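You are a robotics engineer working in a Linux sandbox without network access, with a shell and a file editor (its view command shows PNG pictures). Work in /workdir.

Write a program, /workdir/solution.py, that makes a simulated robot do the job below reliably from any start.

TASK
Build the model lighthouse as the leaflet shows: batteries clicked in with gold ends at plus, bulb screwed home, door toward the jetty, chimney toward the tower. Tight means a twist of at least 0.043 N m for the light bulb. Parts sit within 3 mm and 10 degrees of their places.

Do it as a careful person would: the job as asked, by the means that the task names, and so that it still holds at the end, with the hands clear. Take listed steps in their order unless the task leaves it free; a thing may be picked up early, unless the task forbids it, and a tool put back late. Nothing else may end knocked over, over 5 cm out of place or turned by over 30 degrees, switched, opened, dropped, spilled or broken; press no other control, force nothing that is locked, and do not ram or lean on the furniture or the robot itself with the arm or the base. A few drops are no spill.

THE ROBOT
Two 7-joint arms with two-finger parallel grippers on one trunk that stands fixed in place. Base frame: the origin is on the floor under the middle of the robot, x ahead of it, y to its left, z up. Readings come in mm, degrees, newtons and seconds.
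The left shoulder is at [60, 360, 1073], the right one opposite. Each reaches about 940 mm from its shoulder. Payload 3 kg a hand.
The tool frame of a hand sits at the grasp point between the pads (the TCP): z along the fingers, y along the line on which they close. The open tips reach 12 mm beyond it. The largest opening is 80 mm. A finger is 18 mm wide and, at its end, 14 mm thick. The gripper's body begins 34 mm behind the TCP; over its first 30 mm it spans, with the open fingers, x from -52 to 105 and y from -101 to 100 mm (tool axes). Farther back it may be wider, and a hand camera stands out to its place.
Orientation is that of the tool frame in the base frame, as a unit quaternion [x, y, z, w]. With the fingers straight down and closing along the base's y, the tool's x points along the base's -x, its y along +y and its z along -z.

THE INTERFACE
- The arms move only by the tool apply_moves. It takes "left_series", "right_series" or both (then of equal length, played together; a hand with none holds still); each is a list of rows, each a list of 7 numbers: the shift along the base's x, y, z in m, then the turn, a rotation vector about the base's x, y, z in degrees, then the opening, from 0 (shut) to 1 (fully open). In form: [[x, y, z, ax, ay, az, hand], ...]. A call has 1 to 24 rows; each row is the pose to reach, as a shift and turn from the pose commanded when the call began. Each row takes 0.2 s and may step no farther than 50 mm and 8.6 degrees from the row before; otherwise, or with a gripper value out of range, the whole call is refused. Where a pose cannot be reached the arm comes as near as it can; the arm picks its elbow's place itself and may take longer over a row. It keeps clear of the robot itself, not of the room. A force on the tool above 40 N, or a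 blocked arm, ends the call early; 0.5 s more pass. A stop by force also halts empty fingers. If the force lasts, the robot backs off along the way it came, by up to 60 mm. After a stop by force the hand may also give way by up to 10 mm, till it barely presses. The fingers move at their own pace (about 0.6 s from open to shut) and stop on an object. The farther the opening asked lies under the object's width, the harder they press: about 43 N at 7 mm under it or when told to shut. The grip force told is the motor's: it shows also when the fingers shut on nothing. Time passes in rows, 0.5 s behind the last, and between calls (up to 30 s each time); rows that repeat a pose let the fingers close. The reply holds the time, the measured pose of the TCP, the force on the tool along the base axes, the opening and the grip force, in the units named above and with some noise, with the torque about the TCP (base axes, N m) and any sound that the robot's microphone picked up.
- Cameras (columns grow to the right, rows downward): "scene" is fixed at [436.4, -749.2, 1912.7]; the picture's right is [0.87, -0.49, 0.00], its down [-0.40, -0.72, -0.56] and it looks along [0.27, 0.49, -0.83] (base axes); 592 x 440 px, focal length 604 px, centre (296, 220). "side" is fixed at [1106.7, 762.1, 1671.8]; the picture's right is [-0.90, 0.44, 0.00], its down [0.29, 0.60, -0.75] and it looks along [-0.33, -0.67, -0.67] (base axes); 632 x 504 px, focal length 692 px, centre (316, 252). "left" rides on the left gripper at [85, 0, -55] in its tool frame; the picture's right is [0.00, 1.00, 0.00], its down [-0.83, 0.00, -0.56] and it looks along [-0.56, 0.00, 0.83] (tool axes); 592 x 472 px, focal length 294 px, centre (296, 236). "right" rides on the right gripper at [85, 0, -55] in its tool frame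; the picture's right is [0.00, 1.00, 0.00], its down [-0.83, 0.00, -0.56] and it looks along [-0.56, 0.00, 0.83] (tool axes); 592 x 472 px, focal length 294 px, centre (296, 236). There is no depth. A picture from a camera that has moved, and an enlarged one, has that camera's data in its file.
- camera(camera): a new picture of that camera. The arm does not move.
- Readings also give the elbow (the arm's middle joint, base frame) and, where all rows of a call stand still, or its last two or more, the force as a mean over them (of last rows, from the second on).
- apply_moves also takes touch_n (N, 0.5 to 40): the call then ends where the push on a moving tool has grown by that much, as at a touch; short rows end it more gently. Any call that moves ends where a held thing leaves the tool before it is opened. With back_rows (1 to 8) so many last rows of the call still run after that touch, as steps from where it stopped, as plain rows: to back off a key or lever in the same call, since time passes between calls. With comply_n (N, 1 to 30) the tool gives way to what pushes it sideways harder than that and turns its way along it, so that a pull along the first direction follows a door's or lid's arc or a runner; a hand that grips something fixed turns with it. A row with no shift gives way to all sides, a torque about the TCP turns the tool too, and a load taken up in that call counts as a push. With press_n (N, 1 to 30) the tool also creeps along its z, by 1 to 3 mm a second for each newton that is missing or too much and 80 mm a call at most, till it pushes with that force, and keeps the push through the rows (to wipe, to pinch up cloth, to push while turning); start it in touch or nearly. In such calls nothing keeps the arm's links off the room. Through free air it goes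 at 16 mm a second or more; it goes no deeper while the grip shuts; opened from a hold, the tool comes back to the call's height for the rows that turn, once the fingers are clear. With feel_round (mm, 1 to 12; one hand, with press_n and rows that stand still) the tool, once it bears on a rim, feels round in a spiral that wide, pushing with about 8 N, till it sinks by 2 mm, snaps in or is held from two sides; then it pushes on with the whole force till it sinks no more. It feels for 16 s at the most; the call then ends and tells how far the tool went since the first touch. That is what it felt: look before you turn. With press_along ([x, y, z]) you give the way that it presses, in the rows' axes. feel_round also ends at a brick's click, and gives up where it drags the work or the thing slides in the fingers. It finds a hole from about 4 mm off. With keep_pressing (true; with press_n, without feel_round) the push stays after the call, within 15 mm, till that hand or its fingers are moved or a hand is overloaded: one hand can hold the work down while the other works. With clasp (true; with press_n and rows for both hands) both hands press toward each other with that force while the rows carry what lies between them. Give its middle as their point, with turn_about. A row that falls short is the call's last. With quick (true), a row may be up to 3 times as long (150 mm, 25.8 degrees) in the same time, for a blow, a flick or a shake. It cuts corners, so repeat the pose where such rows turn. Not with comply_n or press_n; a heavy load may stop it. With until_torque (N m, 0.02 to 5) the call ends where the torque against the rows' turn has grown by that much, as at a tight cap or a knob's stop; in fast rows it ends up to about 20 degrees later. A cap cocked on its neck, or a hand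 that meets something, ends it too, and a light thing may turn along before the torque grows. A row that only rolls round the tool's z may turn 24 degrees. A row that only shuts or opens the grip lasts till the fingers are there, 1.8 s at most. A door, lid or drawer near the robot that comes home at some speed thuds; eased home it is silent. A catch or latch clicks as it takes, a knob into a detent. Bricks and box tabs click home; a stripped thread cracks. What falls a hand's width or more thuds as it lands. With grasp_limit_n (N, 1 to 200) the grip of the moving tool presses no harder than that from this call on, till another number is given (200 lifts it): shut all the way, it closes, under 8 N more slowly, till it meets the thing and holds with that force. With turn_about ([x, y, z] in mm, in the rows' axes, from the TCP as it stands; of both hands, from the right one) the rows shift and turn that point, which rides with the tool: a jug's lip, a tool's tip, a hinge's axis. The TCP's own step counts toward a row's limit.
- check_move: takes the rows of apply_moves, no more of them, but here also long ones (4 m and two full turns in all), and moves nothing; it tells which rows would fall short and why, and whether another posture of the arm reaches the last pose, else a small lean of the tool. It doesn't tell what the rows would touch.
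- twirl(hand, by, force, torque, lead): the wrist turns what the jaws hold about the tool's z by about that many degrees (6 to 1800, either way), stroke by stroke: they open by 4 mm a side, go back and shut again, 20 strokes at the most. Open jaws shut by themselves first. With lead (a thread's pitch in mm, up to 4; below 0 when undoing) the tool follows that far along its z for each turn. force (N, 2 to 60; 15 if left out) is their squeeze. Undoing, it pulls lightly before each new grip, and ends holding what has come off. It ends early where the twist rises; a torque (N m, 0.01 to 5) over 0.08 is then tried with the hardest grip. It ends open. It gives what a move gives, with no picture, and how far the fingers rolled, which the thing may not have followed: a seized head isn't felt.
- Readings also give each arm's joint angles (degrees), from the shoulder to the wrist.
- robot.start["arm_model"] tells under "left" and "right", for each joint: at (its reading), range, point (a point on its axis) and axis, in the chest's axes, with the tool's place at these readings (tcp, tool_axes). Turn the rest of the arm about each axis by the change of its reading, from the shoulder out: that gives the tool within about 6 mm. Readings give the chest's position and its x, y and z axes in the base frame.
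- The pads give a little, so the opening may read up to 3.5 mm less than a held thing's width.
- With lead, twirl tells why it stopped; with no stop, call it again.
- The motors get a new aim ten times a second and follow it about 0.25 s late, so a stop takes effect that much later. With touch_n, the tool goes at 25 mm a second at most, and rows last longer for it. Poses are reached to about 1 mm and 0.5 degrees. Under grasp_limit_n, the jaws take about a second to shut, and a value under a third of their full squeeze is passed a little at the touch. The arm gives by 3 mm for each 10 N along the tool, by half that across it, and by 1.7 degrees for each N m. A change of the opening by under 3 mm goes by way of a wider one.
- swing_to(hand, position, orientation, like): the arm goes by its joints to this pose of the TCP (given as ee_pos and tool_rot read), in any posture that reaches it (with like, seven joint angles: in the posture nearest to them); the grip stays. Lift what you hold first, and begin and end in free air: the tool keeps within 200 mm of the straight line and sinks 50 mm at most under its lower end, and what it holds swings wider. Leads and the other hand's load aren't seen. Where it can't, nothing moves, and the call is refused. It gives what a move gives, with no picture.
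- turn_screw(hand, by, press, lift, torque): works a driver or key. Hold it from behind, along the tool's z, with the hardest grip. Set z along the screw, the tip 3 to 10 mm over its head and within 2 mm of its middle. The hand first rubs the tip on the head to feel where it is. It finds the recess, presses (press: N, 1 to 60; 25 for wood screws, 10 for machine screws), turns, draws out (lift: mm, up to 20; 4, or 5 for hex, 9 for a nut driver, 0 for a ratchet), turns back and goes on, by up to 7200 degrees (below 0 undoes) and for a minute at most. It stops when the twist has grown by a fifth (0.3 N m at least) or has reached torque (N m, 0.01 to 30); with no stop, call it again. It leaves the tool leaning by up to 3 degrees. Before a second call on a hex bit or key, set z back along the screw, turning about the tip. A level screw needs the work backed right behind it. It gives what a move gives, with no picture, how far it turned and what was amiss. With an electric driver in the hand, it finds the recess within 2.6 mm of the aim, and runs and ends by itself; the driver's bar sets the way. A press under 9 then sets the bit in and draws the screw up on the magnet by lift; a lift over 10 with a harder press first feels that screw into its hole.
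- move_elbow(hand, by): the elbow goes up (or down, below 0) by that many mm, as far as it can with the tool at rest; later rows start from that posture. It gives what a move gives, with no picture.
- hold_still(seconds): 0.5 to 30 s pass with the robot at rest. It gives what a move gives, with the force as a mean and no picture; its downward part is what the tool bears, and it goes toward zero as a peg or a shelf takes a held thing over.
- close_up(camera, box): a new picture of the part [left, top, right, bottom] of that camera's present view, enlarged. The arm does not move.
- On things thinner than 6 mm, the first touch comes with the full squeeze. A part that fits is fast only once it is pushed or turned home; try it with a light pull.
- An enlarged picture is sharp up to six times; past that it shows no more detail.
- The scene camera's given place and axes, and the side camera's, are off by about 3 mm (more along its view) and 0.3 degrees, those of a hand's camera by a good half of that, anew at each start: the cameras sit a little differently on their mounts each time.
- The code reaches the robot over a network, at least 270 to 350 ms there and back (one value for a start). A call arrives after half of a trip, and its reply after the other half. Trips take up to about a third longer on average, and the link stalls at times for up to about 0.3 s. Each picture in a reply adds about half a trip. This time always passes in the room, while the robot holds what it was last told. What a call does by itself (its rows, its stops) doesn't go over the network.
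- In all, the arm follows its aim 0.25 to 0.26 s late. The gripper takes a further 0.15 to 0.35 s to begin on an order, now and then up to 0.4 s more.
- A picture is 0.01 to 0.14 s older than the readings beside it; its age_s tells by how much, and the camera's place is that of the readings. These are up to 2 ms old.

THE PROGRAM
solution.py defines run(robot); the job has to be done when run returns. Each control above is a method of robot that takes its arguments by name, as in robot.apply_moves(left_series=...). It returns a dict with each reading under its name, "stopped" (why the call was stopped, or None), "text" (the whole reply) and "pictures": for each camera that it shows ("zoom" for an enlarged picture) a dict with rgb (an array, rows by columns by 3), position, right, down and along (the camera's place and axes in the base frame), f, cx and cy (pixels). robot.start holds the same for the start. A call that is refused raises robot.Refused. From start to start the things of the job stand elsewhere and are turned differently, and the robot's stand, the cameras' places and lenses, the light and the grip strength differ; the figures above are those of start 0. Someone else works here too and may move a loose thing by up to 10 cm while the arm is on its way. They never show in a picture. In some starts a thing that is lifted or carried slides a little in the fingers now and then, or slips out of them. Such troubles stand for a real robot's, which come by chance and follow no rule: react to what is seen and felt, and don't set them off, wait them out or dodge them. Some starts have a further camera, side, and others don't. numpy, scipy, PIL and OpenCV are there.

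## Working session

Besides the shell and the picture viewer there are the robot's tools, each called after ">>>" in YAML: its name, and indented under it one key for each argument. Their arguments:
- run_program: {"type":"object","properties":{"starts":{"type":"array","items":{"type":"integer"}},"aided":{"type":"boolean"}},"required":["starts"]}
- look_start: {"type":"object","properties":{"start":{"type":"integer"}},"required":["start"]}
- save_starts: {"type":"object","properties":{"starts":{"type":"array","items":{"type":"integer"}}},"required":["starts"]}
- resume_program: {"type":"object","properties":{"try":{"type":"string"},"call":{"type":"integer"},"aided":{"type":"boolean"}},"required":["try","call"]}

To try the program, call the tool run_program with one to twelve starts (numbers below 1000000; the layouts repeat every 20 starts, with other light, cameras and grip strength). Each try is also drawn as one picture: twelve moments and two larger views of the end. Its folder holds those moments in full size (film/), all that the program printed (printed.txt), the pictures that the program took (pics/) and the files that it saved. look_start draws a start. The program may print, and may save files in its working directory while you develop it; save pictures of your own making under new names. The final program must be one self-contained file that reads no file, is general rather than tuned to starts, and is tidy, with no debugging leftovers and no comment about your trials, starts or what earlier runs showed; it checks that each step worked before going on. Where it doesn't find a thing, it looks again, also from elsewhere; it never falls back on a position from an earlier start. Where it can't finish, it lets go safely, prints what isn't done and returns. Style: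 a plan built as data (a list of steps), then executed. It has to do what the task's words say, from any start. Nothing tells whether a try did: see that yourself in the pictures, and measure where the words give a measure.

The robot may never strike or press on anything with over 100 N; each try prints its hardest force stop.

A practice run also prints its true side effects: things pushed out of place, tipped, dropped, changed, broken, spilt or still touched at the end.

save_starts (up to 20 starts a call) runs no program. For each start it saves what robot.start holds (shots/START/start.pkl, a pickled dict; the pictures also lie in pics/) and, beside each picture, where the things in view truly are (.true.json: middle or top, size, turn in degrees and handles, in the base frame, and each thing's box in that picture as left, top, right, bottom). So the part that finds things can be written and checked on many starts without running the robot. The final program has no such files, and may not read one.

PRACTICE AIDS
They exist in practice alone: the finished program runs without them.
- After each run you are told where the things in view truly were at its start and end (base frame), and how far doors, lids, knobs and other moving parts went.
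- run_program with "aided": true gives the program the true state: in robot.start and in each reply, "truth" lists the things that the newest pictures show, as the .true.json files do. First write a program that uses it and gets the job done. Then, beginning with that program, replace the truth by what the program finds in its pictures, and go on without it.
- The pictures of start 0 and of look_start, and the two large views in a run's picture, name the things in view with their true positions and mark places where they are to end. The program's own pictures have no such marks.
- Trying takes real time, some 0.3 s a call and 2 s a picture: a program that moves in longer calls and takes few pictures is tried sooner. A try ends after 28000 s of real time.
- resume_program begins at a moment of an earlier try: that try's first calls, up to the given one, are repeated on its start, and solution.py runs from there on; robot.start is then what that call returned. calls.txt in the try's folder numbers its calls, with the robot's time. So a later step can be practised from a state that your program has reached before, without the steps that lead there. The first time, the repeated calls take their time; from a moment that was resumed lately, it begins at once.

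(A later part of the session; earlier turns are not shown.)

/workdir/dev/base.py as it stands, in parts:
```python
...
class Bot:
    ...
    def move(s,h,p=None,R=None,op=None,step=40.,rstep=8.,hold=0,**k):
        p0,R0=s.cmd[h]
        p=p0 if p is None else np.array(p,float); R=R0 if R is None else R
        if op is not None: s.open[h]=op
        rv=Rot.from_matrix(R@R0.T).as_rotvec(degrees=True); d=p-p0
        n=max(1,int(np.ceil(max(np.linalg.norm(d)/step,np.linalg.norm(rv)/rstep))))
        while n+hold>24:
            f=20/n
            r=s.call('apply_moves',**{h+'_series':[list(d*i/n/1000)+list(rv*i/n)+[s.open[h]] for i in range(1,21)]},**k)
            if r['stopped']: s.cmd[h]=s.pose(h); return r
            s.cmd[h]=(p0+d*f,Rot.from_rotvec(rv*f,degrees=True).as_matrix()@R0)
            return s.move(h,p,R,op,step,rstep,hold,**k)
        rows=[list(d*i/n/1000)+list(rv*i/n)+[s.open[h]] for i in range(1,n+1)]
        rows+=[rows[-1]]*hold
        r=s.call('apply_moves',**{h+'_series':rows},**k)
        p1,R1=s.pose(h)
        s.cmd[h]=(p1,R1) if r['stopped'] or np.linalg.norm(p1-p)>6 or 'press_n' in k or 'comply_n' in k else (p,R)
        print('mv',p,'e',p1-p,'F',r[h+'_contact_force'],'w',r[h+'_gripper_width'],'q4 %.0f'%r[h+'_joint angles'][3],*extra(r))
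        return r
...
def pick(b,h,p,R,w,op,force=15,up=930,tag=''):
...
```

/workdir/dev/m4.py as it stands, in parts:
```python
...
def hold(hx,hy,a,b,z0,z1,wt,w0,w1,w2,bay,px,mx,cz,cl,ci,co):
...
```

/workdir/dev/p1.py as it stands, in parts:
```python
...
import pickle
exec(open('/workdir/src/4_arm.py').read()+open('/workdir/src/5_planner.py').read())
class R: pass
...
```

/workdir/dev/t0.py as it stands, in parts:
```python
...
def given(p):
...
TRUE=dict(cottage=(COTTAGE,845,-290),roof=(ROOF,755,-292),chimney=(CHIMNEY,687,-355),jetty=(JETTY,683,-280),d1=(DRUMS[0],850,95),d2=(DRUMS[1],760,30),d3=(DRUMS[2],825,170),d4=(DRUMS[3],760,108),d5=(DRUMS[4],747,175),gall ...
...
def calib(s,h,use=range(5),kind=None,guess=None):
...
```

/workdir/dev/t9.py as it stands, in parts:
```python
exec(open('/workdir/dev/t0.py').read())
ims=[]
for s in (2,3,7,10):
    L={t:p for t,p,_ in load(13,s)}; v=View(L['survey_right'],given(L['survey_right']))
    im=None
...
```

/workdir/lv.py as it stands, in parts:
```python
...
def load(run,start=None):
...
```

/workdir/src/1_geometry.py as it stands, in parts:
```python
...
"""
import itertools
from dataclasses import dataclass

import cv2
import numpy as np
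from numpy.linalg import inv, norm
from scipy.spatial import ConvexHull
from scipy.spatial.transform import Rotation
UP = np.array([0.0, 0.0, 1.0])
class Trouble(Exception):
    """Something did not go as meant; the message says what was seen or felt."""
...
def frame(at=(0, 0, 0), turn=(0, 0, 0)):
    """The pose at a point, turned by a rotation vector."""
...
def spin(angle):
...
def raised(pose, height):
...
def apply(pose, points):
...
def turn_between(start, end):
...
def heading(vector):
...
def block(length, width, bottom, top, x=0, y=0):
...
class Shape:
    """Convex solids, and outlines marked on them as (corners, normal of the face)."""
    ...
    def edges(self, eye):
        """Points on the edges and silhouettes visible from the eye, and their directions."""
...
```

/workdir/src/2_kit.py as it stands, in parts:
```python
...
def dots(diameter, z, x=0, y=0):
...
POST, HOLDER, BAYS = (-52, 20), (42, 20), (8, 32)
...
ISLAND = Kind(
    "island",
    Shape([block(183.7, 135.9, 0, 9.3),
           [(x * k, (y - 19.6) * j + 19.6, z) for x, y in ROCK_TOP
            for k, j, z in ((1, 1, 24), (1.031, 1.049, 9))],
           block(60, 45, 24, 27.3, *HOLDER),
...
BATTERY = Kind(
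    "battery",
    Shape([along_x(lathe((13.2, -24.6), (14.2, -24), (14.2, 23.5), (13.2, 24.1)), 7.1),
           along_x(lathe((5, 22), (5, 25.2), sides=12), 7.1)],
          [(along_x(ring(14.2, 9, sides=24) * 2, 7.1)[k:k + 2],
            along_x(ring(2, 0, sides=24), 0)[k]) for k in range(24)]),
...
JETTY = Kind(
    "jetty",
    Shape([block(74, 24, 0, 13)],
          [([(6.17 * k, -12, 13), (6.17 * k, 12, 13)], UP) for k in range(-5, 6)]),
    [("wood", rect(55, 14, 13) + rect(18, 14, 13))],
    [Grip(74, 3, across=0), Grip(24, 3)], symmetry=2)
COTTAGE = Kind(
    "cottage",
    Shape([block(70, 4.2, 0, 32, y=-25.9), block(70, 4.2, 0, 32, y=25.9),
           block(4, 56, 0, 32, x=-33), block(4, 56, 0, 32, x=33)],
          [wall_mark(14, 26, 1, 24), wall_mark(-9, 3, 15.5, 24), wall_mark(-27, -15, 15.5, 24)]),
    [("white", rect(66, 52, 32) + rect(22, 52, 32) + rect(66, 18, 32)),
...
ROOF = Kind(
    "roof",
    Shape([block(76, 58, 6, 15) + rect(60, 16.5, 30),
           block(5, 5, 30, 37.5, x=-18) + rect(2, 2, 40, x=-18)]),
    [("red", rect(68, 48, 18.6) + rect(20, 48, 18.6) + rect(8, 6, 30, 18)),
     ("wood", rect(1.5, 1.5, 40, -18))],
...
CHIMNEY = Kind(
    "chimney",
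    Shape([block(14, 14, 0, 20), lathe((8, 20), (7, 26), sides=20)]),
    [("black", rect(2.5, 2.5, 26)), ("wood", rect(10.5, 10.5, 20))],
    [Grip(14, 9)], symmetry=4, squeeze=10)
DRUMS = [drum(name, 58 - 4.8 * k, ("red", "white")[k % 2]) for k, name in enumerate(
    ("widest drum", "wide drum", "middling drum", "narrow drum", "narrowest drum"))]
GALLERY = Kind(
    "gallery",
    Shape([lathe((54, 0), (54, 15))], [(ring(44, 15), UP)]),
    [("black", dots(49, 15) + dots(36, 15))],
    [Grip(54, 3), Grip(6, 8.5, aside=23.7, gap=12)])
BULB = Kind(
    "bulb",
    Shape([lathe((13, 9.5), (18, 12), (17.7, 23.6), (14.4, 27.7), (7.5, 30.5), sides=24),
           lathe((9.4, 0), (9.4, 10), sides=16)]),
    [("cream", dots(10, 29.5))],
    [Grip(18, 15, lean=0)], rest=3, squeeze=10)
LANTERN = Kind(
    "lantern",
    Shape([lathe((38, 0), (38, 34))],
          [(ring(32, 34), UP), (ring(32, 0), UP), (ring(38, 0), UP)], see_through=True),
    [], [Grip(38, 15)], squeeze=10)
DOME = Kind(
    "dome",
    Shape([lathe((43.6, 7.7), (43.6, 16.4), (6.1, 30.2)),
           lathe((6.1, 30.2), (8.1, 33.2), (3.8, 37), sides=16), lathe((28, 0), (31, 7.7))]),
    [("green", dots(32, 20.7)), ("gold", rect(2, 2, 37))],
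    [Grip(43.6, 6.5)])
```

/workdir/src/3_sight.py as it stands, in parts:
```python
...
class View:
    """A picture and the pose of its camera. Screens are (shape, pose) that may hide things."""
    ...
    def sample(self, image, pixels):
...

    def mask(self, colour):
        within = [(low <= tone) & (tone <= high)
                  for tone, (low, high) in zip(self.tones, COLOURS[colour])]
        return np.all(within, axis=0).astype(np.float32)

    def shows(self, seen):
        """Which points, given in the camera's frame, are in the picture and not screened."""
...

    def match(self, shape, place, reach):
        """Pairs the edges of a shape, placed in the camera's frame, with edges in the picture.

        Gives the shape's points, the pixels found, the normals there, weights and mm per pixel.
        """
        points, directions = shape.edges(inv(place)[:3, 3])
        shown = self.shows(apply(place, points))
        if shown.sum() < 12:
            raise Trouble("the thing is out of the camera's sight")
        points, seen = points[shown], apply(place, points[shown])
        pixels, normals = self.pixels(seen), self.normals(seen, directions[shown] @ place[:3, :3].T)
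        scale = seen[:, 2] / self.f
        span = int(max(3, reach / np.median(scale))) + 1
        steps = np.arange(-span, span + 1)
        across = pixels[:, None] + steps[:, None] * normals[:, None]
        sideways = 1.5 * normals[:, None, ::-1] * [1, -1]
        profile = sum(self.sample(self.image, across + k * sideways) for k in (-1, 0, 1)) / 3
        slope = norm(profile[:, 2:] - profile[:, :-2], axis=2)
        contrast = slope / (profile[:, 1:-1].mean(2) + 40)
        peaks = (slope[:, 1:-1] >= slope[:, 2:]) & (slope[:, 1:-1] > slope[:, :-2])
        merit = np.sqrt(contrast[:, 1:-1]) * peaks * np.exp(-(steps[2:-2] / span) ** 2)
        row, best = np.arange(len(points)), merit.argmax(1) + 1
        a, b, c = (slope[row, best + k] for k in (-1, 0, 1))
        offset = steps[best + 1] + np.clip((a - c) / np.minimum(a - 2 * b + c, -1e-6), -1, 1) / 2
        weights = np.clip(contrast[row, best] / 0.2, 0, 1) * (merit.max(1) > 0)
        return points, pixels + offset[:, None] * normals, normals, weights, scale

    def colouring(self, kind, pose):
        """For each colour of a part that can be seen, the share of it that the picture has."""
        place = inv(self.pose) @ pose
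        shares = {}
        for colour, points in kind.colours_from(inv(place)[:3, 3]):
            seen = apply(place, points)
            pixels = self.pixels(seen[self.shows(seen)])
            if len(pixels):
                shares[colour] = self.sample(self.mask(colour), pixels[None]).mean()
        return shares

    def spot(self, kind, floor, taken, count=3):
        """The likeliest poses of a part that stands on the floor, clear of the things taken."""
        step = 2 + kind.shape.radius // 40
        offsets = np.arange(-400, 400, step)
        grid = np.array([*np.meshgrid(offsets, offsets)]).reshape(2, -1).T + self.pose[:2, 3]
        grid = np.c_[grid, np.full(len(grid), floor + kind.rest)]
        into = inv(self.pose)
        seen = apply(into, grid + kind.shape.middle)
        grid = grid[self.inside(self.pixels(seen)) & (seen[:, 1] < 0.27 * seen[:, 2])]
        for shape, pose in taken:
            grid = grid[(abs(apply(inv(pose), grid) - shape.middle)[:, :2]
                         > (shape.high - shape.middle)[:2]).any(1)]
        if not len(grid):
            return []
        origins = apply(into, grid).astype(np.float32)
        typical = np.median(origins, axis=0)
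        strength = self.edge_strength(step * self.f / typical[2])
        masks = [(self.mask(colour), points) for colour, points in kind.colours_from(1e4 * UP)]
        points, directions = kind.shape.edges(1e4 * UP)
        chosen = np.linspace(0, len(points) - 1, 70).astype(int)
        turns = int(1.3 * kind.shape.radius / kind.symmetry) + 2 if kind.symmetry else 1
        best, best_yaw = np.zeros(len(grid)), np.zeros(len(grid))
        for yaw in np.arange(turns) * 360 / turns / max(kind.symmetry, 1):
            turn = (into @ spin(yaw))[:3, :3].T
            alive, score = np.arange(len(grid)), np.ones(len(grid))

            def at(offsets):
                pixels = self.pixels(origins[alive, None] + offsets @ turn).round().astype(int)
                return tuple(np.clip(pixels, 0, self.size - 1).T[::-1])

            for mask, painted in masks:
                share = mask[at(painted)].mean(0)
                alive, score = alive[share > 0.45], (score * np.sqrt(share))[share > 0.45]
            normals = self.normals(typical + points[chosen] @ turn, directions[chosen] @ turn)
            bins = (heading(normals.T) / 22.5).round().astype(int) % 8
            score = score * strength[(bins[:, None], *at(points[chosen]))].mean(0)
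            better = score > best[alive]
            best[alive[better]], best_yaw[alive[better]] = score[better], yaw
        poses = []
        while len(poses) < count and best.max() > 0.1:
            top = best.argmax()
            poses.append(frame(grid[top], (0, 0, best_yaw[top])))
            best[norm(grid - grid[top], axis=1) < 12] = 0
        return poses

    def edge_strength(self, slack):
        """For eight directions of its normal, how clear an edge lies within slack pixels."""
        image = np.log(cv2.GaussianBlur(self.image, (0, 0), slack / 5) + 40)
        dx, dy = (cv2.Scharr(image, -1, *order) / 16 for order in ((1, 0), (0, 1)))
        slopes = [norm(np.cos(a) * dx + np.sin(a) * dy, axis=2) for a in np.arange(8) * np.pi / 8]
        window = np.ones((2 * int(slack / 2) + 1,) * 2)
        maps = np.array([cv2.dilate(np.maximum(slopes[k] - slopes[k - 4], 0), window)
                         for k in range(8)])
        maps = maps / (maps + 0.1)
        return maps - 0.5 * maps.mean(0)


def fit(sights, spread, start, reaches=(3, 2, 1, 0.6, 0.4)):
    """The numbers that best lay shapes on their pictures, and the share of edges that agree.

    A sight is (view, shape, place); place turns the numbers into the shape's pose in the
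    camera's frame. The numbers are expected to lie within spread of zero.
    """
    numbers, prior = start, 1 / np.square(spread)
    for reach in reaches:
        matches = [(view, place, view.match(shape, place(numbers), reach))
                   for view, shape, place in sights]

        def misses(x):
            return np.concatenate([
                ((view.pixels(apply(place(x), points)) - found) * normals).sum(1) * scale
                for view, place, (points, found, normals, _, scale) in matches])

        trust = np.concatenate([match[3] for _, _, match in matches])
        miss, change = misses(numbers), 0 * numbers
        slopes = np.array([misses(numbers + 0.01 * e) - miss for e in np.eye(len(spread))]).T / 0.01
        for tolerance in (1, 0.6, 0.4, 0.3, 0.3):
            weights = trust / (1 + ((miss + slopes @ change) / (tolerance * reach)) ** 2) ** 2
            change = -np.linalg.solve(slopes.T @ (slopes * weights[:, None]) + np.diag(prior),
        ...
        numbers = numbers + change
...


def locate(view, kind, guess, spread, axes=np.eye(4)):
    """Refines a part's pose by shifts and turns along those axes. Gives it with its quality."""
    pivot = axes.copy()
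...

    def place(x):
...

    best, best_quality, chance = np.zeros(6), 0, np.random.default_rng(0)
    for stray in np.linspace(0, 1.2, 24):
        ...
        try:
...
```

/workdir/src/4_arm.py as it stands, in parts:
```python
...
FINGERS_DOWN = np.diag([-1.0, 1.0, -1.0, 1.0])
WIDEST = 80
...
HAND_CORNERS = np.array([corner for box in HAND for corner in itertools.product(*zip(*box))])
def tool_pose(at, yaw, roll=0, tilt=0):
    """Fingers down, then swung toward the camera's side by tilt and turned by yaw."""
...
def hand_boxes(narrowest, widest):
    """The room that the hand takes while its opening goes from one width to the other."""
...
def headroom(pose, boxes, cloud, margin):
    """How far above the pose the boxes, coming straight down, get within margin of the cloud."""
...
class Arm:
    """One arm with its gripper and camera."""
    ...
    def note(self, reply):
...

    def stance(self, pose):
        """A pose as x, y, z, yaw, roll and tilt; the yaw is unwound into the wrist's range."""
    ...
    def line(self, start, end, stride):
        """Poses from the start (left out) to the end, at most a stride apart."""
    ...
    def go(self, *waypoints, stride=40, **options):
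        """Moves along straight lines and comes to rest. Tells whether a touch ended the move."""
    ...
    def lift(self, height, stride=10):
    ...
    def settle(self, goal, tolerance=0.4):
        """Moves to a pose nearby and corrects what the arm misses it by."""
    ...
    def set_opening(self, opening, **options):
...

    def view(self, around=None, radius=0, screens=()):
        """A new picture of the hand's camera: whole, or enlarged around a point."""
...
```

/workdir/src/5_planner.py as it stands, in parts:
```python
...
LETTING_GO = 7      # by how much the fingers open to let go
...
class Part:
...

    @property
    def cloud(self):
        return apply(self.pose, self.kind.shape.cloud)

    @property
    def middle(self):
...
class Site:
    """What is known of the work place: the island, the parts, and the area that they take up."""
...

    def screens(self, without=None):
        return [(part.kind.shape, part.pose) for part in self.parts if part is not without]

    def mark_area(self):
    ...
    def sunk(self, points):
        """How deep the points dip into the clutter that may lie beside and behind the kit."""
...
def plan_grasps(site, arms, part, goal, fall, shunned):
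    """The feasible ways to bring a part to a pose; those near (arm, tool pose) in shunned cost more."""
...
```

View /workdir/v/a.png

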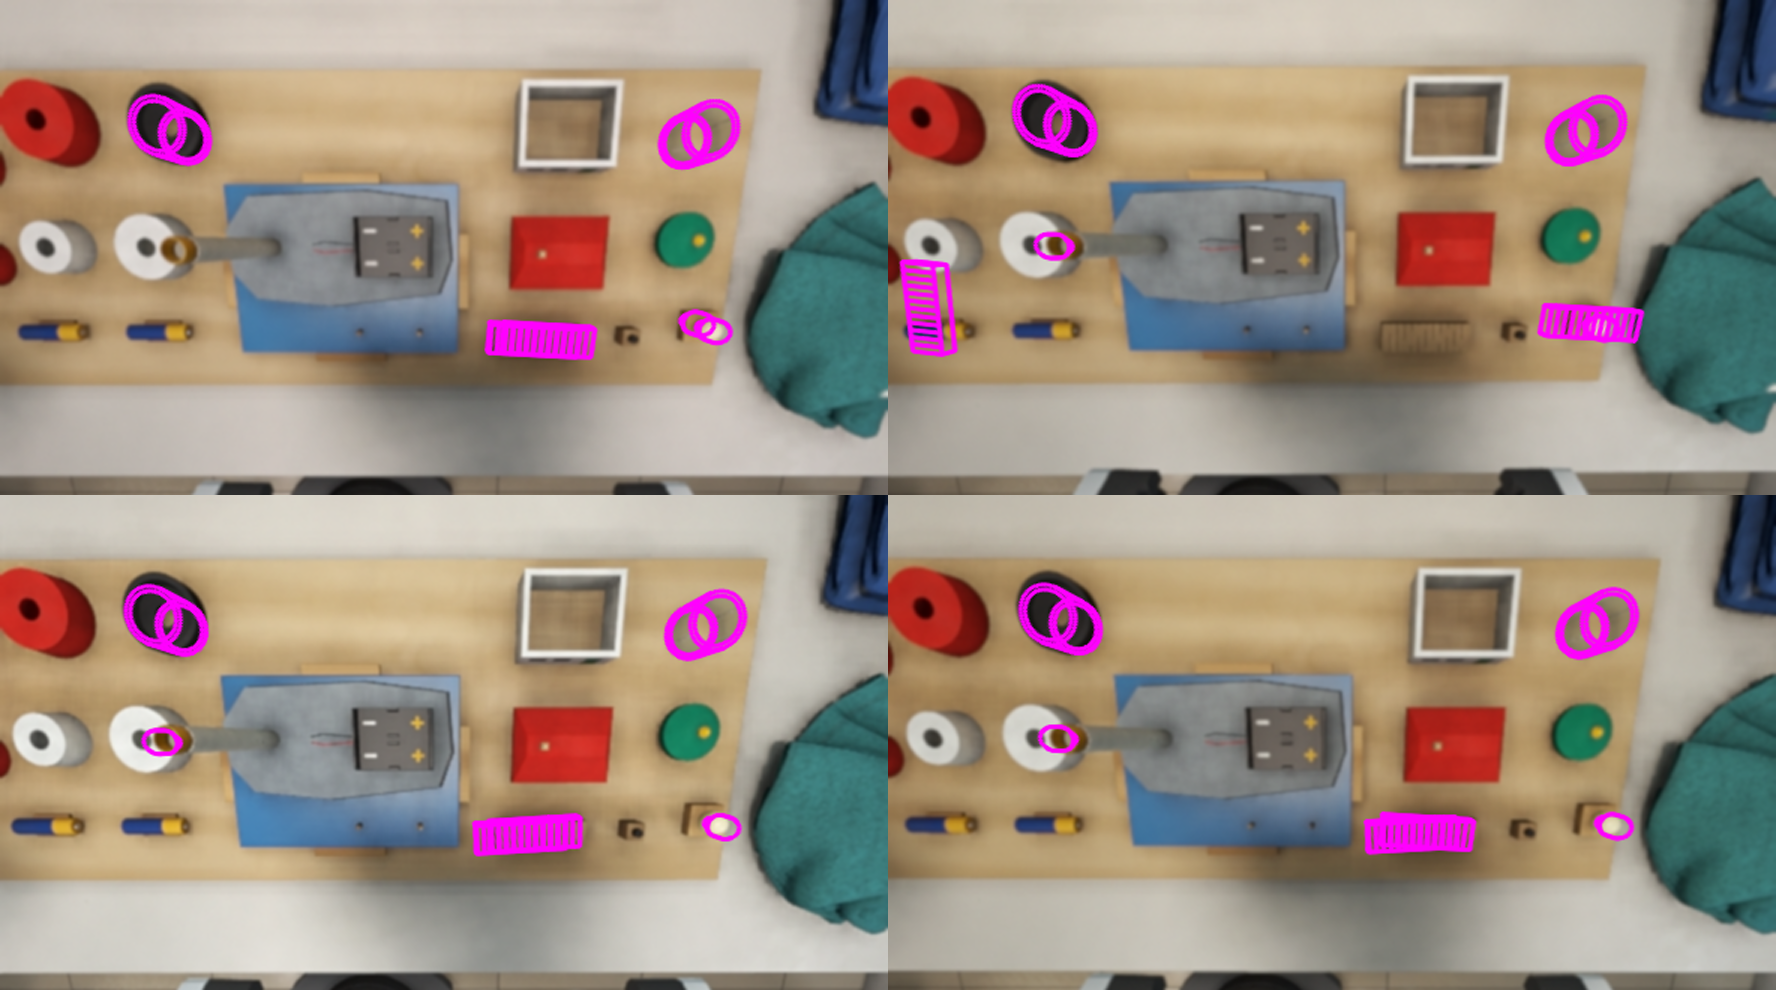

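```bash
cd /workdir && sed -i 's/lathe((13, 9.5), (18, 12), (17.7, 23.6),/lathe((13, 9.5), (17.8, 12), (17.9, 23.6),/' src/2_kit.py && cat > dev/t8.py <<'E'
exec(open('/workdir/dev/t0.py').read())
src=open('/workdir/src/3_sight.py').read().replace("poses.append(frame(grid[top], (0, 0, best_yaw[top])))","poses.append((frame(grid[top], (0, 0, best_yaw[top])),best[top]))")
exec(src)
import dataclasses as dc
J2=dc.replace(JETTY,shape=Shape([block(74,24,0,13)]))
J3=dc.replace(JETTY,shape=Shape([block(74, 24, 0, 13)],[([(6.17 * k, -12, 13), (6.17 * k, 12, 13)], UP) for k in (-4,-2,0,2,4)]))
B2=dc.replace(BULB,paint=[("white",dots(10,29.5))])
res={}
for s in range(12):
    L={t:p for t,p,_ in load(13,s)}
    v=View(L['survey_right'],given(L['survey_right']))
    for nm,n,k in (('J','jetty',JETTY),('J2','jetty',J2),('J3','jetty',J3),('B','bulb',BULB),('B2','bulb',B2),('L','lantern',LANTERN)):
        taken=[(kk.shape,frame((xx,yy,748),(0,0,-90))) for m,(kk,xx,yy) in TRUE.items() if m not in('jetty','lantern',n)]
        P=v.spot(k,748.2,taken,3)
        res.setdefault(nm,[]).append(','.join(('*' if norm(p[:2,3]-TRUE[n][1:])<7 else '')+'%.0f'%(100*sc) for p,sc in P) or '-')
for n in res: print(n,*res[n])
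E
python3 dev/t8.py
```

```text
J 21,21,*19 23,22,*20 *23,21,21 19,19,*19 *26,22,*22 26,24,24 *28,26,24 *28,24,23 27,*24,22 *26,24,23 *24,22,20 *23,22,22
J2 *39,33,31 *41,36,33 *43,32,31 *34,33,32 *41,34,31 *41,34,33 *43,37,36 *39,35,33 *40,35,34 *41,32,32 *37,33,32 *36,33,33
J3 *28,24,23 *28,26,25 *28,25,23 *24,23,22 31,*30,25 *30,27,26 *30,29,26 *30,26,24 30,*29,24 *30,29,28 *29,*27,25 *28,26,25
B *49,24,21 *50,28,22 *51,22,19 *52,26,21 *52,30,22 *54,31,27 *56,22,22 *53,27,22 *52,22,20 *55,27,23 52,23,23 *50,23,23
B2 *49,24,21 *50,23,23 *51,25,23 *52,31,30 *52,23,22 *54,31,27 *56,23,22 *53,21,21 *52,32,31 *55,24,23 52,23,22 *50,23,23
L *31,24,23 *34,24,23 *34,25,24 *32,23,22 *31,26,22 *34,26,23 *33,27,22 *33,24,21 *34,24,22 *32,24,23 *30,25,22 *34,26,22
```

```bash
cd /workdir && cat > dev/t10.py <<'E'
exec(open('/workdir/dev/t0.py').read())
import dataclasses as dc
J2=dc.replace(JETTY,shape=Shape([block(74,24,0,13)]))
rng=np.random.default_rng(0)
for s in (0,2,3,5,7,10):
    off,M,I,x,q,V,L=calib(s,'right')
    for n,ks in (('jetty',(JETTY,J2)),('bulb',(BULB,)),('lantern',(LANTERN,))):
        t=n+'_right'; v=View(L[t][0],frame(-off)@given(L[t][0])@M); _,x,y=TRUE[n]
        for k in ks:
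            out=[]
            for d in ((0,0),(0,6),(2,-6),(-5,3),(4,7)):
                T,q=locate(v,k,frame((x+d[0],y+d[1],I[2,3]+k.rest),(0,0,-87)),[5,5,0,0,0,6*bool(k.symmetry)])
                out.append('%.1f/%.2f'%(norm(T[:2,3]-(x,y)),q))
            print(s,n,*out)
E
python3 dev/t10.py
```

```text
0 jetty 0.2/0.81 6.2/0.70 6.1/0.69 2.1/0.60 6.2/0.70
0 jetty 0.2/0.85 7.4/0.67 7.4/0.68 0.2/0.85 7.4/0.68
0 bulb 0.1/0.81 1.1/0.57 0.1/0.81 1.1/0.57 8.8/0.29
0 lantern 0.4/0.69 2.9/0.31 0.4/0.69 0.4/0.69 2.9/0.29
2 jetty 0.9/0.83 6.2/0.76 6.3/0.70 3.3/0.59 6.2/0.74
2 jetty 0.9/0.89 6.5/0.68 7.5/0.67 0.9/0.89 7.3/0.67
2 bulb 1.1/0.84 1.3/0.57 1.1/0.85 1.1/0.85 7.3/0.29
2 lantern 1.1/0.73 3.1/0.33 1.1/0.73 1.1/0.73 2.7/0.32
3 jetty 0.7/0.81 6.4/0.72 6.0/0.68 3.0/0.58 6.4/0.72
3 jetty 0.7/0.86 6.7/0.69 7.3/0.68 0.7/0.86 7.5/0.66
3 bulb 0.6/0.85 1.4/0.59 0.6/0.85 0.7/0.83 8.0/0.29
3 lantern 0.7/0.73 3.6/0.32 0.7/0.73 0.8/0.73 3.4/0.32
5 jetty 0.4/0.82 6.2/0.70 6.0/0.71 2.7/0.59 6.2/0.70
5 jetty 0.4/0.90 6.6/0.70 7.4/0.69 0.4/0.90 7.3/0.69
5 bulb 0.1/0.88 0.2/0.88 0.1/0.88 0.1/0.88 8.8/0.30
5 lantern 0.5/0.77 3.8/0.36 0.5/0.77 0.5/0.77 3.7/0.35
7 jetty 0.2/0.82 6.1/0.73 6.2/0.71 2.5/0.59 6.1/0.73
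7 jetty 0.2/0.89 6.4/0.71 7.5/0.67 0.2/0.89 7.2/0.69
7 bulb 0.6/0.86 1.0/0.62 0.6/0.86 0.6/0.86 8.4/0.32
7 lantern 0.9/0.74 2.6/0.35 0.9/0.74 0.9/0.74 2.5/0.33
10 jetty 0.2/0.82 6.2/0.72 6.2/0.68 2.1/0.57 6.2/0.71
10 jetty 0.2/0.88 7.3/0.69 7.4/0.68 0.2/0.88 7.3/0.68
10 bulb 0.4/0.84 1.4/0.61 0.4/0.84 1.4/0.60 1.5/0.62
10 lantern 0.3/0.70 3.4/0.33 0.3/0.70 0.3/0.70 3.5/0.32
```

```bash
cd /workdir && python3 - <<'E'
p='/workdir/src/3_sight.py'; s=open(p).read()
old=s[s.index("        points, directions = shape.edges(inv(place)[:3, 3])\n        shown"):s.index("        scale = seen[:, 2] / self.f")]
s=s.replace(old,"""        points, pixels, normals = self.outline(shape, place)
""").replace("        scale = seen[:, 2] / self.f\n","        scale = apply(place, points)[:, 2] / self.f\n")
s=s.replace('''    def match(self, shape, place, reach):
        """Pairs the edges of a shape, placed in the camera's frame, with edges in the picture.
''','''    def outline(self, shape, place):
        """The visible edge points of a shape placed in the camera's frame, pixels and normals."""
        points, directions = shape.edges(inv(place)[:3, 3])
        shown = self.shows(apply(place, points))
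        if shown.sum() < 12:
            raise Trouble("the thing is out of the camera's sight")
        seen, directions = apply(place, points[shown]), directions[shown] @ place[:3, :3].T
        return points[shown], self.pixels(seen), self.normals(seen, directions)

    def likely(self, shape, place, spread, count=6):
        """Sets of numbers, about within spread of zero, with which place puts a shape on edges."""
        middle = place(0 * spread)
        points, pixels, normals = (rows[np.linspace(0, len(rows) - 1, 120).astype(int)]
                                   for rows in self.outline(shape, middle))
        slopes = np.array([self.pixels(apply(place(0.1 * e), points)) - pixels
                           for e in np.eye(len(spread))]) / 0.1
        tries = 0.8 * spread * np.random.default_rng(0).normal(size=(5000, len(spread)))
        moved = (pixels + np.tensordot(tries, slopes, 1)).astype(np.float32)
        slack = 1.2 * self.f / apply(middle, shape.middle)[2]
        scores = self.support(self.edge_strength(slack), moved, normals)
        found = []
        for _ in range(count):
            top = scores.argmax()
            found.append(tries[top])
            scores[norm(moved[:, ::10] - moved[top, ::10], axis=2).max(1) < 1.5 * slack] = -1
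        return found

    def match(self, shape, place, reach):
        """Pairs the edges of a shape, placed in the camera's frame, with edges in the picture.
''')
old=s[s.index("            def at(offsets):"):s.index("            better = score >")]
s=s.replace(old,'''            for mask, painted in masks:
                share = mask[self.index(self.pixels(origins[alive, None] + painted @ turn))].mean(1)
                alive, score = alive[share > 0.45], (score * np.sqrt(share))[share > 0.45]
            normals = self.normals(typical + points @ turn, directions @ turn)
            score *= self.support(strength, self.pixels(origins[alive, None] + points @ turn), normals)
''').replace("np.ones(len(grid))\n\n            for mask","np.ones(len(grid))\n            for mask")
s=s.replace('''        points, directions = kind.shape.edges(1e4 * UP)
        chosen = np.linspace(0, len(points) - 1, 70).astype(int)
''','''        points, directions = (rows[np.linspace(0, len(rows) - 1, 70).astype(int)]
                              for rows in kind.shape.edges(1e4 * UP))
''')
s=s.replace('''    def mask(self, colour):''','''    def index(self, pixels):
        whole = np.clip(pixels + 0.5, 0, self.size - 1).astype(int)
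        return whole[..., 1], whole[..., 0]

    def mask(self, colour):''')
s=s.replace('''        return maps - 0.5 * maps.mean(0)
''','''        return maps - 0.5 * maps.mean(0)

    def support(self, strength, outlines, normals):
        """How well the picture's edges bear out each of the outlines."""
        directions = (heading(normals.T) / 22.5).round().astype(int) % 8
        return strength[(directions, *self.index(outlines))].mean(1)
''')
old=s[s.index("    best, best_quality, chance"):]
s=s.replace(old,'''    best, best_quality = guess, 0
    with suppress(Trouble):
        for start in (0 * spread, *view.likely(kind.shape, place, spread)):
            numbers, agreement = fit([(view, kind.shape, place)], spread, start)
            pose = view.pose @ place(numbers)
            quality = agreement * np.prod([0.4 + 0.6 * share for share in view.colouring(kind, pose)])
            if quality > best_quality:
                best, best_quality = pose, quality
    return best, best_quality


''').replace("reaches=(3, 2, 1, 0.6, 0.4)","reaches=(2, 1.4, 1, 0.6, 0.4)")
s=s.replace("        shares = {}\n","").replace("                shares[colour] = self.sample(self.mask(colour), pixels[None]).mean()\n        return shares\n","                yield self.mask(colour)[self.index(pixels)].mean()\n")
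open(p,'w').write(s)
p='/workdir/src/1_geometry.py'; s=open(p).read()
s=s.replace("import itertools\nfrom dataclasses","import itertools\nfrom collections import Counter\nfrom contextlib import suppress\nfrom dataclasses")
open(p,'w').write(s)
E
time python3 dev/t10.py
```

```text
0 jetty 0.2/0.82 0.2/0.81 0.2/0.82 0.2/0.81 0.3/0.80
0 jetty 0.2/0.86 0.2/0.86 0.2/0.85 0.2/0.86 0.3/0.86
0 bulb 0.1/0.81 0.1/0.81 0.1/0.81 0.1/0.81 0.1/0.81
0 lantern 0.4/0.69 0.4/0.70 0.4/0.69 0.4/0.69 0.4/0.69
2 jetty 0.9/0.83 0.9/0.84 0.9/0.83 0.9/0.82 0.8/0.84
2 jetty 0.9/0.89 0.8/0.90 0.9/0.87 0.9/0.89 0.8/0.90
2 bulb 1.1/0.84 1.1/0.86 1.1/0.85 1.1/0.85 1.1/0.84
2 lantern 1.1/0.73 1.1/0.73 1.1/0.73 1.1/0.73 1.1/0.73
3 jetty 0.7/0.81 0.7/0.81 0.7/0.81 0.7/0.81 0.7/0.81
3 jetty 0.7/0.86 0.7/0.87 0.7/0.85 0.7/0.86 0.7/0.86
3 bulb 0.6/0.85 0.7/0.83 0.6/0.85 0.7/0.85 0.6/0.83
3 lantern 0.7/0.73 0.8/0.73 0.7/0.74 0.8/0.73 0.8/0.73
5 jetty 0.4/0.82 0.4/0.82 0.4/0.82 0.4/0.82 0.4/0.82
5 jetty 0.4/0.90 0.4/0.90 0.4/0.90 0.4/0.90 0.4/0.90
5 bulb 0.1/0.88 0.2/0.88 0.1/0.88 0.1/0.88 0.2/0.88
5 lantern 0.5/0.77 0.5/0.77 0.5/0.77 0.5/0.77 0.5/0.77
7 jetty 0.2/0.82 0.2/0.82 0.2/0.82 0.2/0.82 0.2/0.83
7 jetty 0.2/0.89 0.2/0.89 0.2/0.89 0.2/0.89 0.2/0.90
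7 bulb 0.6/0.86 0.6/0.86 0.6/0.86 0.6/0.86 0.5/0.86
7 lantern 0.9/0.74 0.9/0.75 0.9/0.74 0.9/0.74 0.8/0.74
10 jetty 0.2/0.81 0.2/0.81 0.2/0.82 0.2/0.81 0.2/0.82
10 jetty 0.2/0.88 0.2/0.88 0.2/0.87 0.2/0.88 0.2/0.88
10 bulb 0.4/0.84 0.4/0.84 0.4/0.84 0.4/0.84 0.4/0.84
10 lantern 0.3/0.70 0.3/0.70 0.3/0.70 0.3/0.70 0.3/0.70
real	0m19.586s
user	0m30.632s
sys	0m0.872s
```

```bash
cd /workdir && python3 - <<'E'
p='/workdir/src/2_kit.py'; s=open(p).read()
s=s.replace('''    Shape([block(74, 24, 0, 13)],
          [([(6.17 * k, -12, 13), (6.17 * k, 12, 13)], UP) for k in range(-5, 6)]),
''','''    Shape([block(74, 24, 0, 13)]),
''')
s+='''
# In the order of the search: the faint ones last, when the others' places are ruled out.
KINDS = [DOME, *DRUMS, GALLERY, ROOF, BATTERY, BULB, CHIMNEY, COTTAGE, JETTY, LANTERN]


'''
open(p,'w').write(s)
E
cat > src/6_builder.py <<'E'
# ---------------------------------------------------------------- building

SURE = 0.55         # the quality from which a fit is believed
ATTEMPTS = 6
HOVER = 60
VIEWPOINTS = [(700, 200, 1040), (680, 370, 1000), (720, 90, 980), (560, 250, 1040)]
TABLE_HEIGHTS = (750, 720, 780, 690, 810)

# How far a pose may be off: shifts along x, y, z, and turns about them.
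ROUGHLY = (5, 5, 0, 0, 0, 6)
STANDING = (3, 3, 0, 0, 0, 4)
IN_HAND = (2.5, 0.4, 2.5, 1, 6, 1)
SEATED = (1, 1, 2.5, 2, 2, 2)


@dataclass(frozen=True)
class Step:
    """A part, its seat in the island's frame, and what is done once it is there."""
    kind: Kind
    seat: tuple
    entry: float        # how high over the seat it begins to engage
    fall: float = 0     # how high over the seat it may be let go
    fasten: str = "leave"


def tilt_of(pose):
    return np.degrees(np.arccos(np.clip(pose[2, 2], -1, 1)))


class Builder:
    def __init__(self, robot, plan):
        self.arms = [Arm(robot, side) for side in ("right", "left")]
        self.needed = Counter(step.kind for step in plan)
        self.site = None
        self.grasp = None   # set while a hand holds a part
        self.shunned = []

    # Moving about.

    def travel(self, arm, goal):
        """Brings a hand to a pose, with the other one out of the way."""
        for other in self.arms:
            if other is not arm:
                self.park(other)
        self.move(arm, goal)

    def park(self, arm):
        if norm(arm.pose[:3, 3] - arm.rest[:3, 3]) > 10:
            self.move(arm, arm.rest)

    def move(self, arm, goal):
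        """Follows the straight line to a pose, rising just as far as things on the way need."""
        if self.site is None:
            arm.go(goal)
            return
        path = [arm.pose, *arm.line(arm.pose, goal, 24)]
        boxes, lowest = hand_boxes(0, arm.width if self.grasp else WIDEST), HAND_CORNERS
        cloud = self.site.cloud(without=self.grasp and self.grasp.part)
        if self.grasp:
            load = apply(self.grasp.hold, self.grasp.part.kind.shape.cloud)
            boxes, lowest = np.r_[boxes, [[load.min(0), load.max(0)]]], np.r_[lowest, load]
        heights = [pose[2, 3] + max(0, headroom(pose, boxes, cloud, 12),
                                    self.site.sunk(apply(pose, lowest)) + 30) for pose in path]
        heights = maximum_filter1d(heights, 3)
        heights = np.minimum(np.maximum.accumulate(heights), np.maximum.accumulate(heights[::-1])[::-1])
        arm.go(*(raised(pose, z - pose[2, 3]) for pose, z in zip(path, heights)), goal)

    # Finding things.

    def look(self, arm, kind, guesses, spread, without=None, axes=np.eye(4)):
        """The part's pose near the best of the guesses, from a close-up; None if it isn't there."""
        middle, radius = apply(guesses[0], kind.shape.middle), kind.shape.radius + 12
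        screens = self.site.screens(arm.eye, middle, radius, without) if self.site else []
        view = arm.view(middle, radius, screens)
        spread = np.multiply(spread, [1, 1, 1, 1, 1, kind.symmetry > 0])
        pose, quality = max((locate(view, kind, guess, spread, axes) for guess in guesses),
                            key=lambda result: result[1])
        return pose if quality >= SURE else None

    def viewpoints(self):
        """Brings the hands in turn over the table; gives each with its picture."""
        for (x, y, z), arm in itertools.product(VIEWPOINTS, self.arms):
            self.travel(arm, tool_pose((x, y * arm.sign, z), -180 * arm.sign, tilt=20))
            yield arm, arm.view()

    def find_island(self):
        for arm, view in self.viewpoints():
            for height in TABLE_HEIGHTS:
                for guess in view.spot(ISLAND, height, [], count=1):
                    pose = self.look(arm, ISLAND, [guess], (5, 5, 8, 0, 0, 3))
                    if pose is not None:
                        self.site = Site(pose)
                        return
        raise Trouble("the island is nowhere to be seen")

    def calibrate(self, arm):
        """Finds how the hand's camera sits, and the island, by viewing that from several sides."""
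        island, views = self.site.island.pose, []
        target = apply(island, (0, 0, 42))
        for yaw, lean in ((-180, 35), (-180, 12), (-90, 12), (0, 12), (80, 12)):
            pose = (spin(heading(target - arm.shoulder)) @ frame(turn=(0, -lean, 0))
                    @ spin(arm.sign * yaw) @ FINGERS_DOWN)
            self.travel(arm, frame(target - 190 * pose[:3, 2]) @ pose)
            views.append(arm.view(target, 105))

        def moved(x):
            return island @ frame(x[:3], (0, 0, x[3])), frame(x[4:7], x[7:])

        sights = [(view, ISLAND.shape, lambda x, view=view: inv(view.pose @ moved(x)[1]) @ moved(x)[0])
                  for view in views]
        numbers, agreement = fit(sights, [10, 10, 10, 3, 2, 2, 2, 0.4, 0.4, 0.4], np.zeros(10),
                                 reaches=(6, 4, 3, 2, 1, 0.6, 0.4))
        if agreement < 0.5:
            raise Trouble(f"the {arm.side} hand's views of the island don't agree")
        self.site.island.pose, correction = moved(numbers)
        arm.lens = arm.lens @ correction

    def missing(self):
        return self.needed - Counter(part.kind for part in self.site.parts)

    def survey(self, wanted):
        """Finds the loose parts anew, going from viewpoint to viewpoint for those wanted."""
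        site = self.site
        site.parts = [part for part in site.parts if part.built_in]
        for number, (arm, view) in enumerate(self.viewpoints()):
            thorough = number >= len(self.arms)
            for kind in filter(self.missing().get, KINDS):
                for guess in view.spot(kind, site.floor, site.parts, 2 + thorough, 0.2 if thorough else 0.3):
                    if self.missing()[kind]:
                        turns = [guess, guess @ spin(180)][:1 + (kind.symmetry == 1)]
                        pose = self.look(arm, kind, turns, ROUGHLY)
                        if pose is not None:
                            site.parts.append(Part(kind, pose))
            if not self.missing() or (number and all(map(site.loose, wanted))):
                return

    def prepare(self):
        self.find_island()
        for arm in self.arms:
            self.calibrate(arm)
        self.survey(self.needed)
        self.site.mark_area()

    # Handling a part.

    def seat(self, step):
        return self.site.island.pose @ frame(step.seat)

    def choose(self, step):
        if not self.site.loose(step.kind):
            raise Trouble("it is nowhere to be seen")
        grasps = [grasp for part in self.site.loose(step.kind) for grasp in plan_grasps(
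            self.site, self.arms, part, self.seat(step), step.fall, self.shunned)]
        if not grasps:
            raise Trouble("no hand can take it from where it lies to its seat")
        return min(grasps, key=lambda grasp: grasp.cost)

    def take(self, grasp):
        """Looks at the part from close by, grips it and lifts it."""
        arm, part, grip = grasp.arm, grasp.part, grasp.grip
        arm.opening = min(grip.width + grip.gap, WIDEST)
        self.travel(arm, raised(grasp.pick @ inv(grasp.hold), HOVER))
        pose = self.look(arm, part.kind, [grasp.pick], STANDING, without=part)
        if pose is None:
            raise Trouble("it is no longer where it was seen")
        part.pose = grasp.pick = pose
        tool = pose @ inv(grasp.hold)
        self.shunned.append((arm, tool))
        arm.settle(raised(tool, part.kind.shape.high[2] - grip.low + 4))
        if arm.go(tool, stride=5, touch_n=4):
            raise Trouble("the fingers met something on their way down")
        arm.set_opening(0, grasp_limit_n=part.kind.squeeze)
        if not -3.5 < arm.width - grip.width < 1.5:
            raise Trouble(f"the fingers shut to {arm.width:.0f} mm, not to {grip.width:.0f} mm")
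        self.shunned.pop()
        level = pose @ spin(grip.across - 90)
        off_centre = (arm.pose[:3, 3] - tool[:3, 3]) @ level[:3, 1] * level[:3, 1]
        grasp.hold, self.grasp = inv(arm.pose) @ frame(off_centre) @ pose, grasp
        arm.lift(20)

    def check_hold(self):
        """Measures how the part sits in the fingers."""
        grasp = self.grasp
        guess = grasp.arm.pose @ grasp.hold
        axes = frame(-guess[:3, 3]) @ guess @ spin(grasp.grip.across - 90)
        pose = self.look(grasp.arm, grasp.part.kind, [guess], IN_HAND, grasp.part, axes)
        if pose is None:
            raise Trouble("it doesn't sit in the fingers as it was taken")
        grasp.hold = inv(grasp.arm.pose) @ pose

    def insert(self, step):
        """Carries the held part over its seat and lowers it until it has engaged."""
        grasp, arm = self.grasp, self.grasp.arm
        self.travel(arm, raised(grasp.place @ inv(grasp.hold), step.entry + 14))
        for shift in ((0, 0), (0, 0), (1, 0), (-1, 0), (0, 1), (0, -1)):
            self.check_hold()
            goal = frame((*shift, 0)) @ grasp.place @ inv(grasp.hold)
            arm.settle(raised(goal, step.entry + 4))
            arm.go(raised(goal, grasp.rise or -1), stride=2.5, touch_n=6, comply_n=1.5)
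            if arm.pose[2, 3] - goal[2, 3] < max(step.entry - 2.5, grasp.rise + 1.5):
                return
            arm.go(raised(goal, step.entry + 14), stride=10)
        raise Trouble("it doesn't go into its seat")

    def let_go(self):
        grasp, self.grasp = self.grasp, None
        grasp.part.pose = grasp.arm.pose @ grasp.hold
        grasp.arm.set_opening(grasp.grip.width + LETTING_GO)
        grasp.arm.lift(HOVER - 15)

    def leave(self, arm, step):
        self.let_go()

    def click_in(self, arm, step):
        """Lets the battery go over its clips and presses it home with the shut fingertips."""
        self.let_go()
        home = min((self.seat(step) @ tool_pose((0, 0, BATTERY.shape.high[2] + 12), yaw)
                    for yaw in (0, 180)), key=lambda pose: norm(turn_between(arm.pose, pose)))
        arm.opening = 0
        arm.settle(raised(home, 12))
        for force in (8, 14):
            arm.go(raised(home, -4), stride=2, touch_n=force)
            if arm.pose[2, 3] - home[2, 3] < 1.2:
                break
        else:
            raise Trouble("it doesn't click into its clips")
        arm.lift(HOVER - 15)

    def screw_in(self, arm, step):
        """Turns the bulb until it is tight."""
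        self.grasp = None
        for _ in range(4):
            if arm.twirl(by=1440, force=10, torque=0.075, lead=1.8):
                break
        else:
            raise Trouble("it doesn't get tight")
        arm.lift(HOVER - 15)

    def check_seat(self, arm, step, part):
        seat = self.seat(step)
        pose = self.look(arm, step.kind, [seat], SEATED, without=part)
        if pose is None:
            raise Trouble("it isn't to be seen in its seat")
        off = norm(pose[:3, 3] - seat[:3, 3])
        if off > 2.5 or norm(turn_between(seat, pose)) > 7:
            raise Trouble(f"it sits {off:.1f} mm and {tilt_of(pose):.0f} degrees off its seat")
        part.pose, part.built_in = seat, True

    def put_back(self):
        grasp, arm = self.grasp, self.grasp.arm
        tool = grasp.pick @ inv(grasp.hold)
        self.travel(arm, raised(tool, 25))
        arm.go(raised(tool, -2), stride=3, touch_n=4)
        self.let_go()

    def free_hands(self):
        """Sets down what is held, and raises the hands clear of the kit."""
        if self.grasp and self.grasp.arm.width > self.grasp.grip.width - 4:
            with suppress(Trouble):
                self.put_back()
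        self.grasp = None
        for arm in self.arms:
            if arm.opening == 0:
                arm.set_opening(arm.width + LETTING_GO)
            if norm(arm.pose[:3, 3] - arm.rest[:3, 3]) > 10:
                arm.lift(30)

    def build(self, step):
        for attempt in range(1, ATTEMPTS + 1):
            try:
                if attempt > 1:
                    self.free_hands()
                    self.survey([step.kind])
                grasp = self.choose(step)
                self.take(grasp)
                self.insert(step)
                getattr(self, step.fasten)(grasp.arm, step)
                self.check_seat(grasp.arm, step, grasp.part)
                self.shunned.clear()
                return
            except Trouble as trouble:
                print(f"{step.kind.name}, attempt {attempt}: {trouble}")
        raise Trouble(f"gave up on the {step.kind.name}")

    def withdraw(self):
        self.free_hands()
        for arm in self.arms:
            self.park(arm)


# ---------------------------------------------------------------- the plan

PLAN = [
    *(Step(BATTERY, (HOLDER[0], y, 27.2), entry=12, fall=12, fasten="click_in") for y in BAYS[::-1]),
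    Step(JETTY, (35, -49, 9), entry=11),
    Step(COTTAGE, (*HOLDER, 24), entry=15),
    Step(ROOF, (*HOLDER, 50), entry=6),
    Step(CHIMNEY, (24, 20, 80), entry=10),
    *(Step(kind, (*POST, 24 + 24 * k), entry=130 - 24 * k, fall=80) for k, kind in enumerate(DRUMS)),
    Step(GALLERY, (*POST, 144), entry=10, fall=4),
    Step(BULB, (*POST, 145.8), entry=8.2, fasten="screw_in"),
    Step(LANTERN, (*POST, 151), entry=25),
    Step(DOME, (*POST, 177.3), entry=8),
]


def run(robot):
    builder, to_do = Builder(robot, PLAN), list(PLAN)
    try:
        builder.prepare()
        while to_do:
            builder.build(to_do[0])
            to_do.pop(0)
    except (Trouble, robot.Refused) as trouble:
        print(f"Stopped: {trouble}")
    with suppress(Trouble, robot.Refused):
        builder.withdraw()
    if to_do:
        print("Not done: " + ", ".join(step.kind.name for step in to_do))
    else:
        print("The lighthouse is built.")
E
python3 - <<'E'
p='/workdir/src/1_geometry.py'; s=open(p).read()
s=s.replace("from scipy.spatial import","from scipy.ndimage import maximum_filter1d\nfrom scipy.spatial import"); open(p,'w').write(s)
p='/workdir/src/3_sight.py'; s=open(p).read()
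s=s.replace("def spot(self, kind, floor, taken, count=3):","def spot(self, kind, floor, taken, count, least=0.2):").replace("best.max() > 0.1","best.max() > least")
s=s.replace('''        for shape, pose in taken:
            grid = grid[(abs(apply(inv(pose), grid) - shape.middle)[:, :2]
''','''        for part in taken:
            shape = part.kind.shape
            grid = grid[(abs(apply(inv(part.pose), grid) - shape.middle)[:, :2]
''')
open(p,'w').write(s)
p='/workdir/src/4_arm.py'; s=open(p).read()
s=s.replace('''    def stance(self, pose):''','''    @property
    def eye(self):
        return (self.pose @ self.lens)[:3, 3]

    def stance(self, pose):''').replace('''    def view(self, around''','''    def twirl(self, **options):
        """Turns what the fingers hold. Tells whether it got tight."""
        self.note(self.robot.twirl(hand=self.side, **options))
        self.opening = self.width
        return "torque" in (self.reply["stopped"] or "")

    def view(self, around''')
open(p,'w').write(s)
p='/workdir/src/5_planner.py'; s=open(p).read()
s=s.replace('''    def screens(self, without=None):
        return [(part.kind.shape, part.pose) for part in self.parts if part is not without]
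''','''    def loose(self, kind):
        return [part for part in self.parts if part.kind is kind and not part.built_in]

    def screens(self, eye, point, radius, without=None):
        """The parts that may hide from the eye what lies within radius of the point."""
        sight = np.linspace(eye, point, 30)
        return [(part.kind.shape, part.pose) for part in self.parts if part is not without
                and norm(sight - part.middle, axis=1).min() < radius + part.kind.shape.radius]
''')
open(p,'w').write(s)
E
cat > dev/hook.py <<'E'


# ======== development logging
import time as _time, pickle as _pickle, traceback as _tb, builtins as _bi
np.set_printoptions(precision=1, suppress=True, linewidth=200)
_L=open('log.txt','w'); _N=[0]; _T=[0.0]; _STOP=None
def _log(*a): _bi.print('%.0f'%_T[0],*a,file=_L,flush=True)
def print(*a): _log('PRINT',*a); _bi.print('%.0fs'%_T[0],*a)
_locate=locate
def locate(view,kind,guess,spread,axes=np.eye(4),*a,**k):
    t=_time.process_time(); pose,q=_locate(view,kind,guess,spread,axes,*a,**k); _N[0]+=1
    im=np.ascontiguousarray(view.image[:,:,::-1]).astype(np.uint8)
    try:
        for u in view.outline(kind.shape,inv(view.pose)@pose)[1]: cv2.circle(im,tuple(np.round(u*16).astype(int).tolist()),14,(255,0,255),-1,cv2.LINE_AA,4)
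    except Trouble: pass
    cv2.putText(im,'%d %s %.2f'%(_N[0],kind.name,q),(3,20),0,0.7,(0,255,255),2)
    cv2.imwrite('o%03d.jpg'%_N[0],im)
    import sys; who=sys._getframe(3).f_code.co_name
    R=axes[:3,:3].T
    _log('  LOC',_N[0],who,kind.name,'q%.2f'%q,pose[:3,3],'d',R@(apply(pose,kind.shape.middle)-apply(guess,kind.shape.middle)),R@turn_between(guess,pose),'%.1fs'%(_time.process_time()-t))
    return pose,q
_note=Arm.note
def _n(self,reply):
    _note(self,reply); _T[0]=reply['time_s']
    ex=[l[:90] for l in reply['text'].split('\n') if l.strip() and not l.startswith(('left_','right_','chest','time_s'))]
    import sys; f=sys._getframe(1); names=[]
    while f and len(names)<4: names.append(f.f_code.co_name); f=f.f_back
    _log('    mv',self.side[0],'<'.join(n for n in names if n not in('play','go')),self.stance(self.pose),'F',reply[self.side+'_contact_force'],'w',self.width,*ex)
Arm.note=_n
_choose=Builder.choose
def _c(self,step):
    g=_choose(self,step); _log('PLAN',step.kind.name,g.arm.side,g.grip.width,'cost %.1f rise %.1f'%(g.cost,g.rise),g.arm.stance(g.pick@inv(g.hold)),g.arm.stance(g.place@inv(g.hold))); return g
Builder.choose=_c
_cal=Builder.calibrate
def _k(self,arm):
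    _cal(self,arm); P=self.site.island.pose; _log('CAL',arm.side,P[:3,3],'%.2f'%heading(P[:,0]),arm.lens[:3,3])
Builder.calibrate=_k
_view=Arm.view; _V=[]
def _v(self,around=None,radius=0,screens=()):
    v=_view(self,around,radius,screens); _V.append((_N[0]+1,self.side,v.pose,v.f,v.centre,self.pose,self.width)); return v
Arm.view=_v
_run=run
def run(robot):
    try: _run(robot)
    except Exception: _log(_tb.format_exc()); raise
    finally: _pickle.dump(_V,open('views.pkl','wb')); _log('cpu %.0f'%_time.process_time())
E
cat > build.sh <<'E'
#!/bin/bash
cd /workdir; cat src/[1-9]_*.py > solution.py
for f in "$@"; do cat dev/$f.py >> solution.py; done
python3 -c "import solution" && wc -l solution.py
E
chmod +x build.sh; ./build.sh hook; python3 -m pyflakes solution.py 2>&1 | head
```

```text
1153 solution.py
python3.13: No module named pyflakes
```

```bash
cd /workdir && python3 - <<'E'
p='dev/hook.py'; s=open(p).read()
s=s.replace('''def run(robot):
    try: _run(robot)''','''_TR={}
class _Spy:
    def __init__(s,r): s._r=r; s.start=r.start; s.Refused=r.Refused; s.n=0
    def __getattr__(s,name):
        def f(**k):
            r=getattr(s._r,name)(**k); s.n+=1; _CALL[0]=s.n
            for t in r.get('truth') or []:
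                key=t['name']+('' if t['name']!='battery' else str(t['centre']))
                val=(t.get('centre'),t.get('yaw'),t.get('tilt'))
                if 'pictures' in r and r['pictures'] and _TR.get(key)!=val: _TR[key]=val; _log('  TRUE',t['name'],*val)
            return r
        return f
def run(robot):
    try: _run(_Spy(robot))''').replace("_STOP=None","_CALL=[0]").replace("'%.0f'%_T[0],*a,file","'%.0f/%d'%(_T[0],_CALL[0]),*a,file")
open(p,'w').write(s)
E
./build.sh hook
```

```text
1165 solution.py
```

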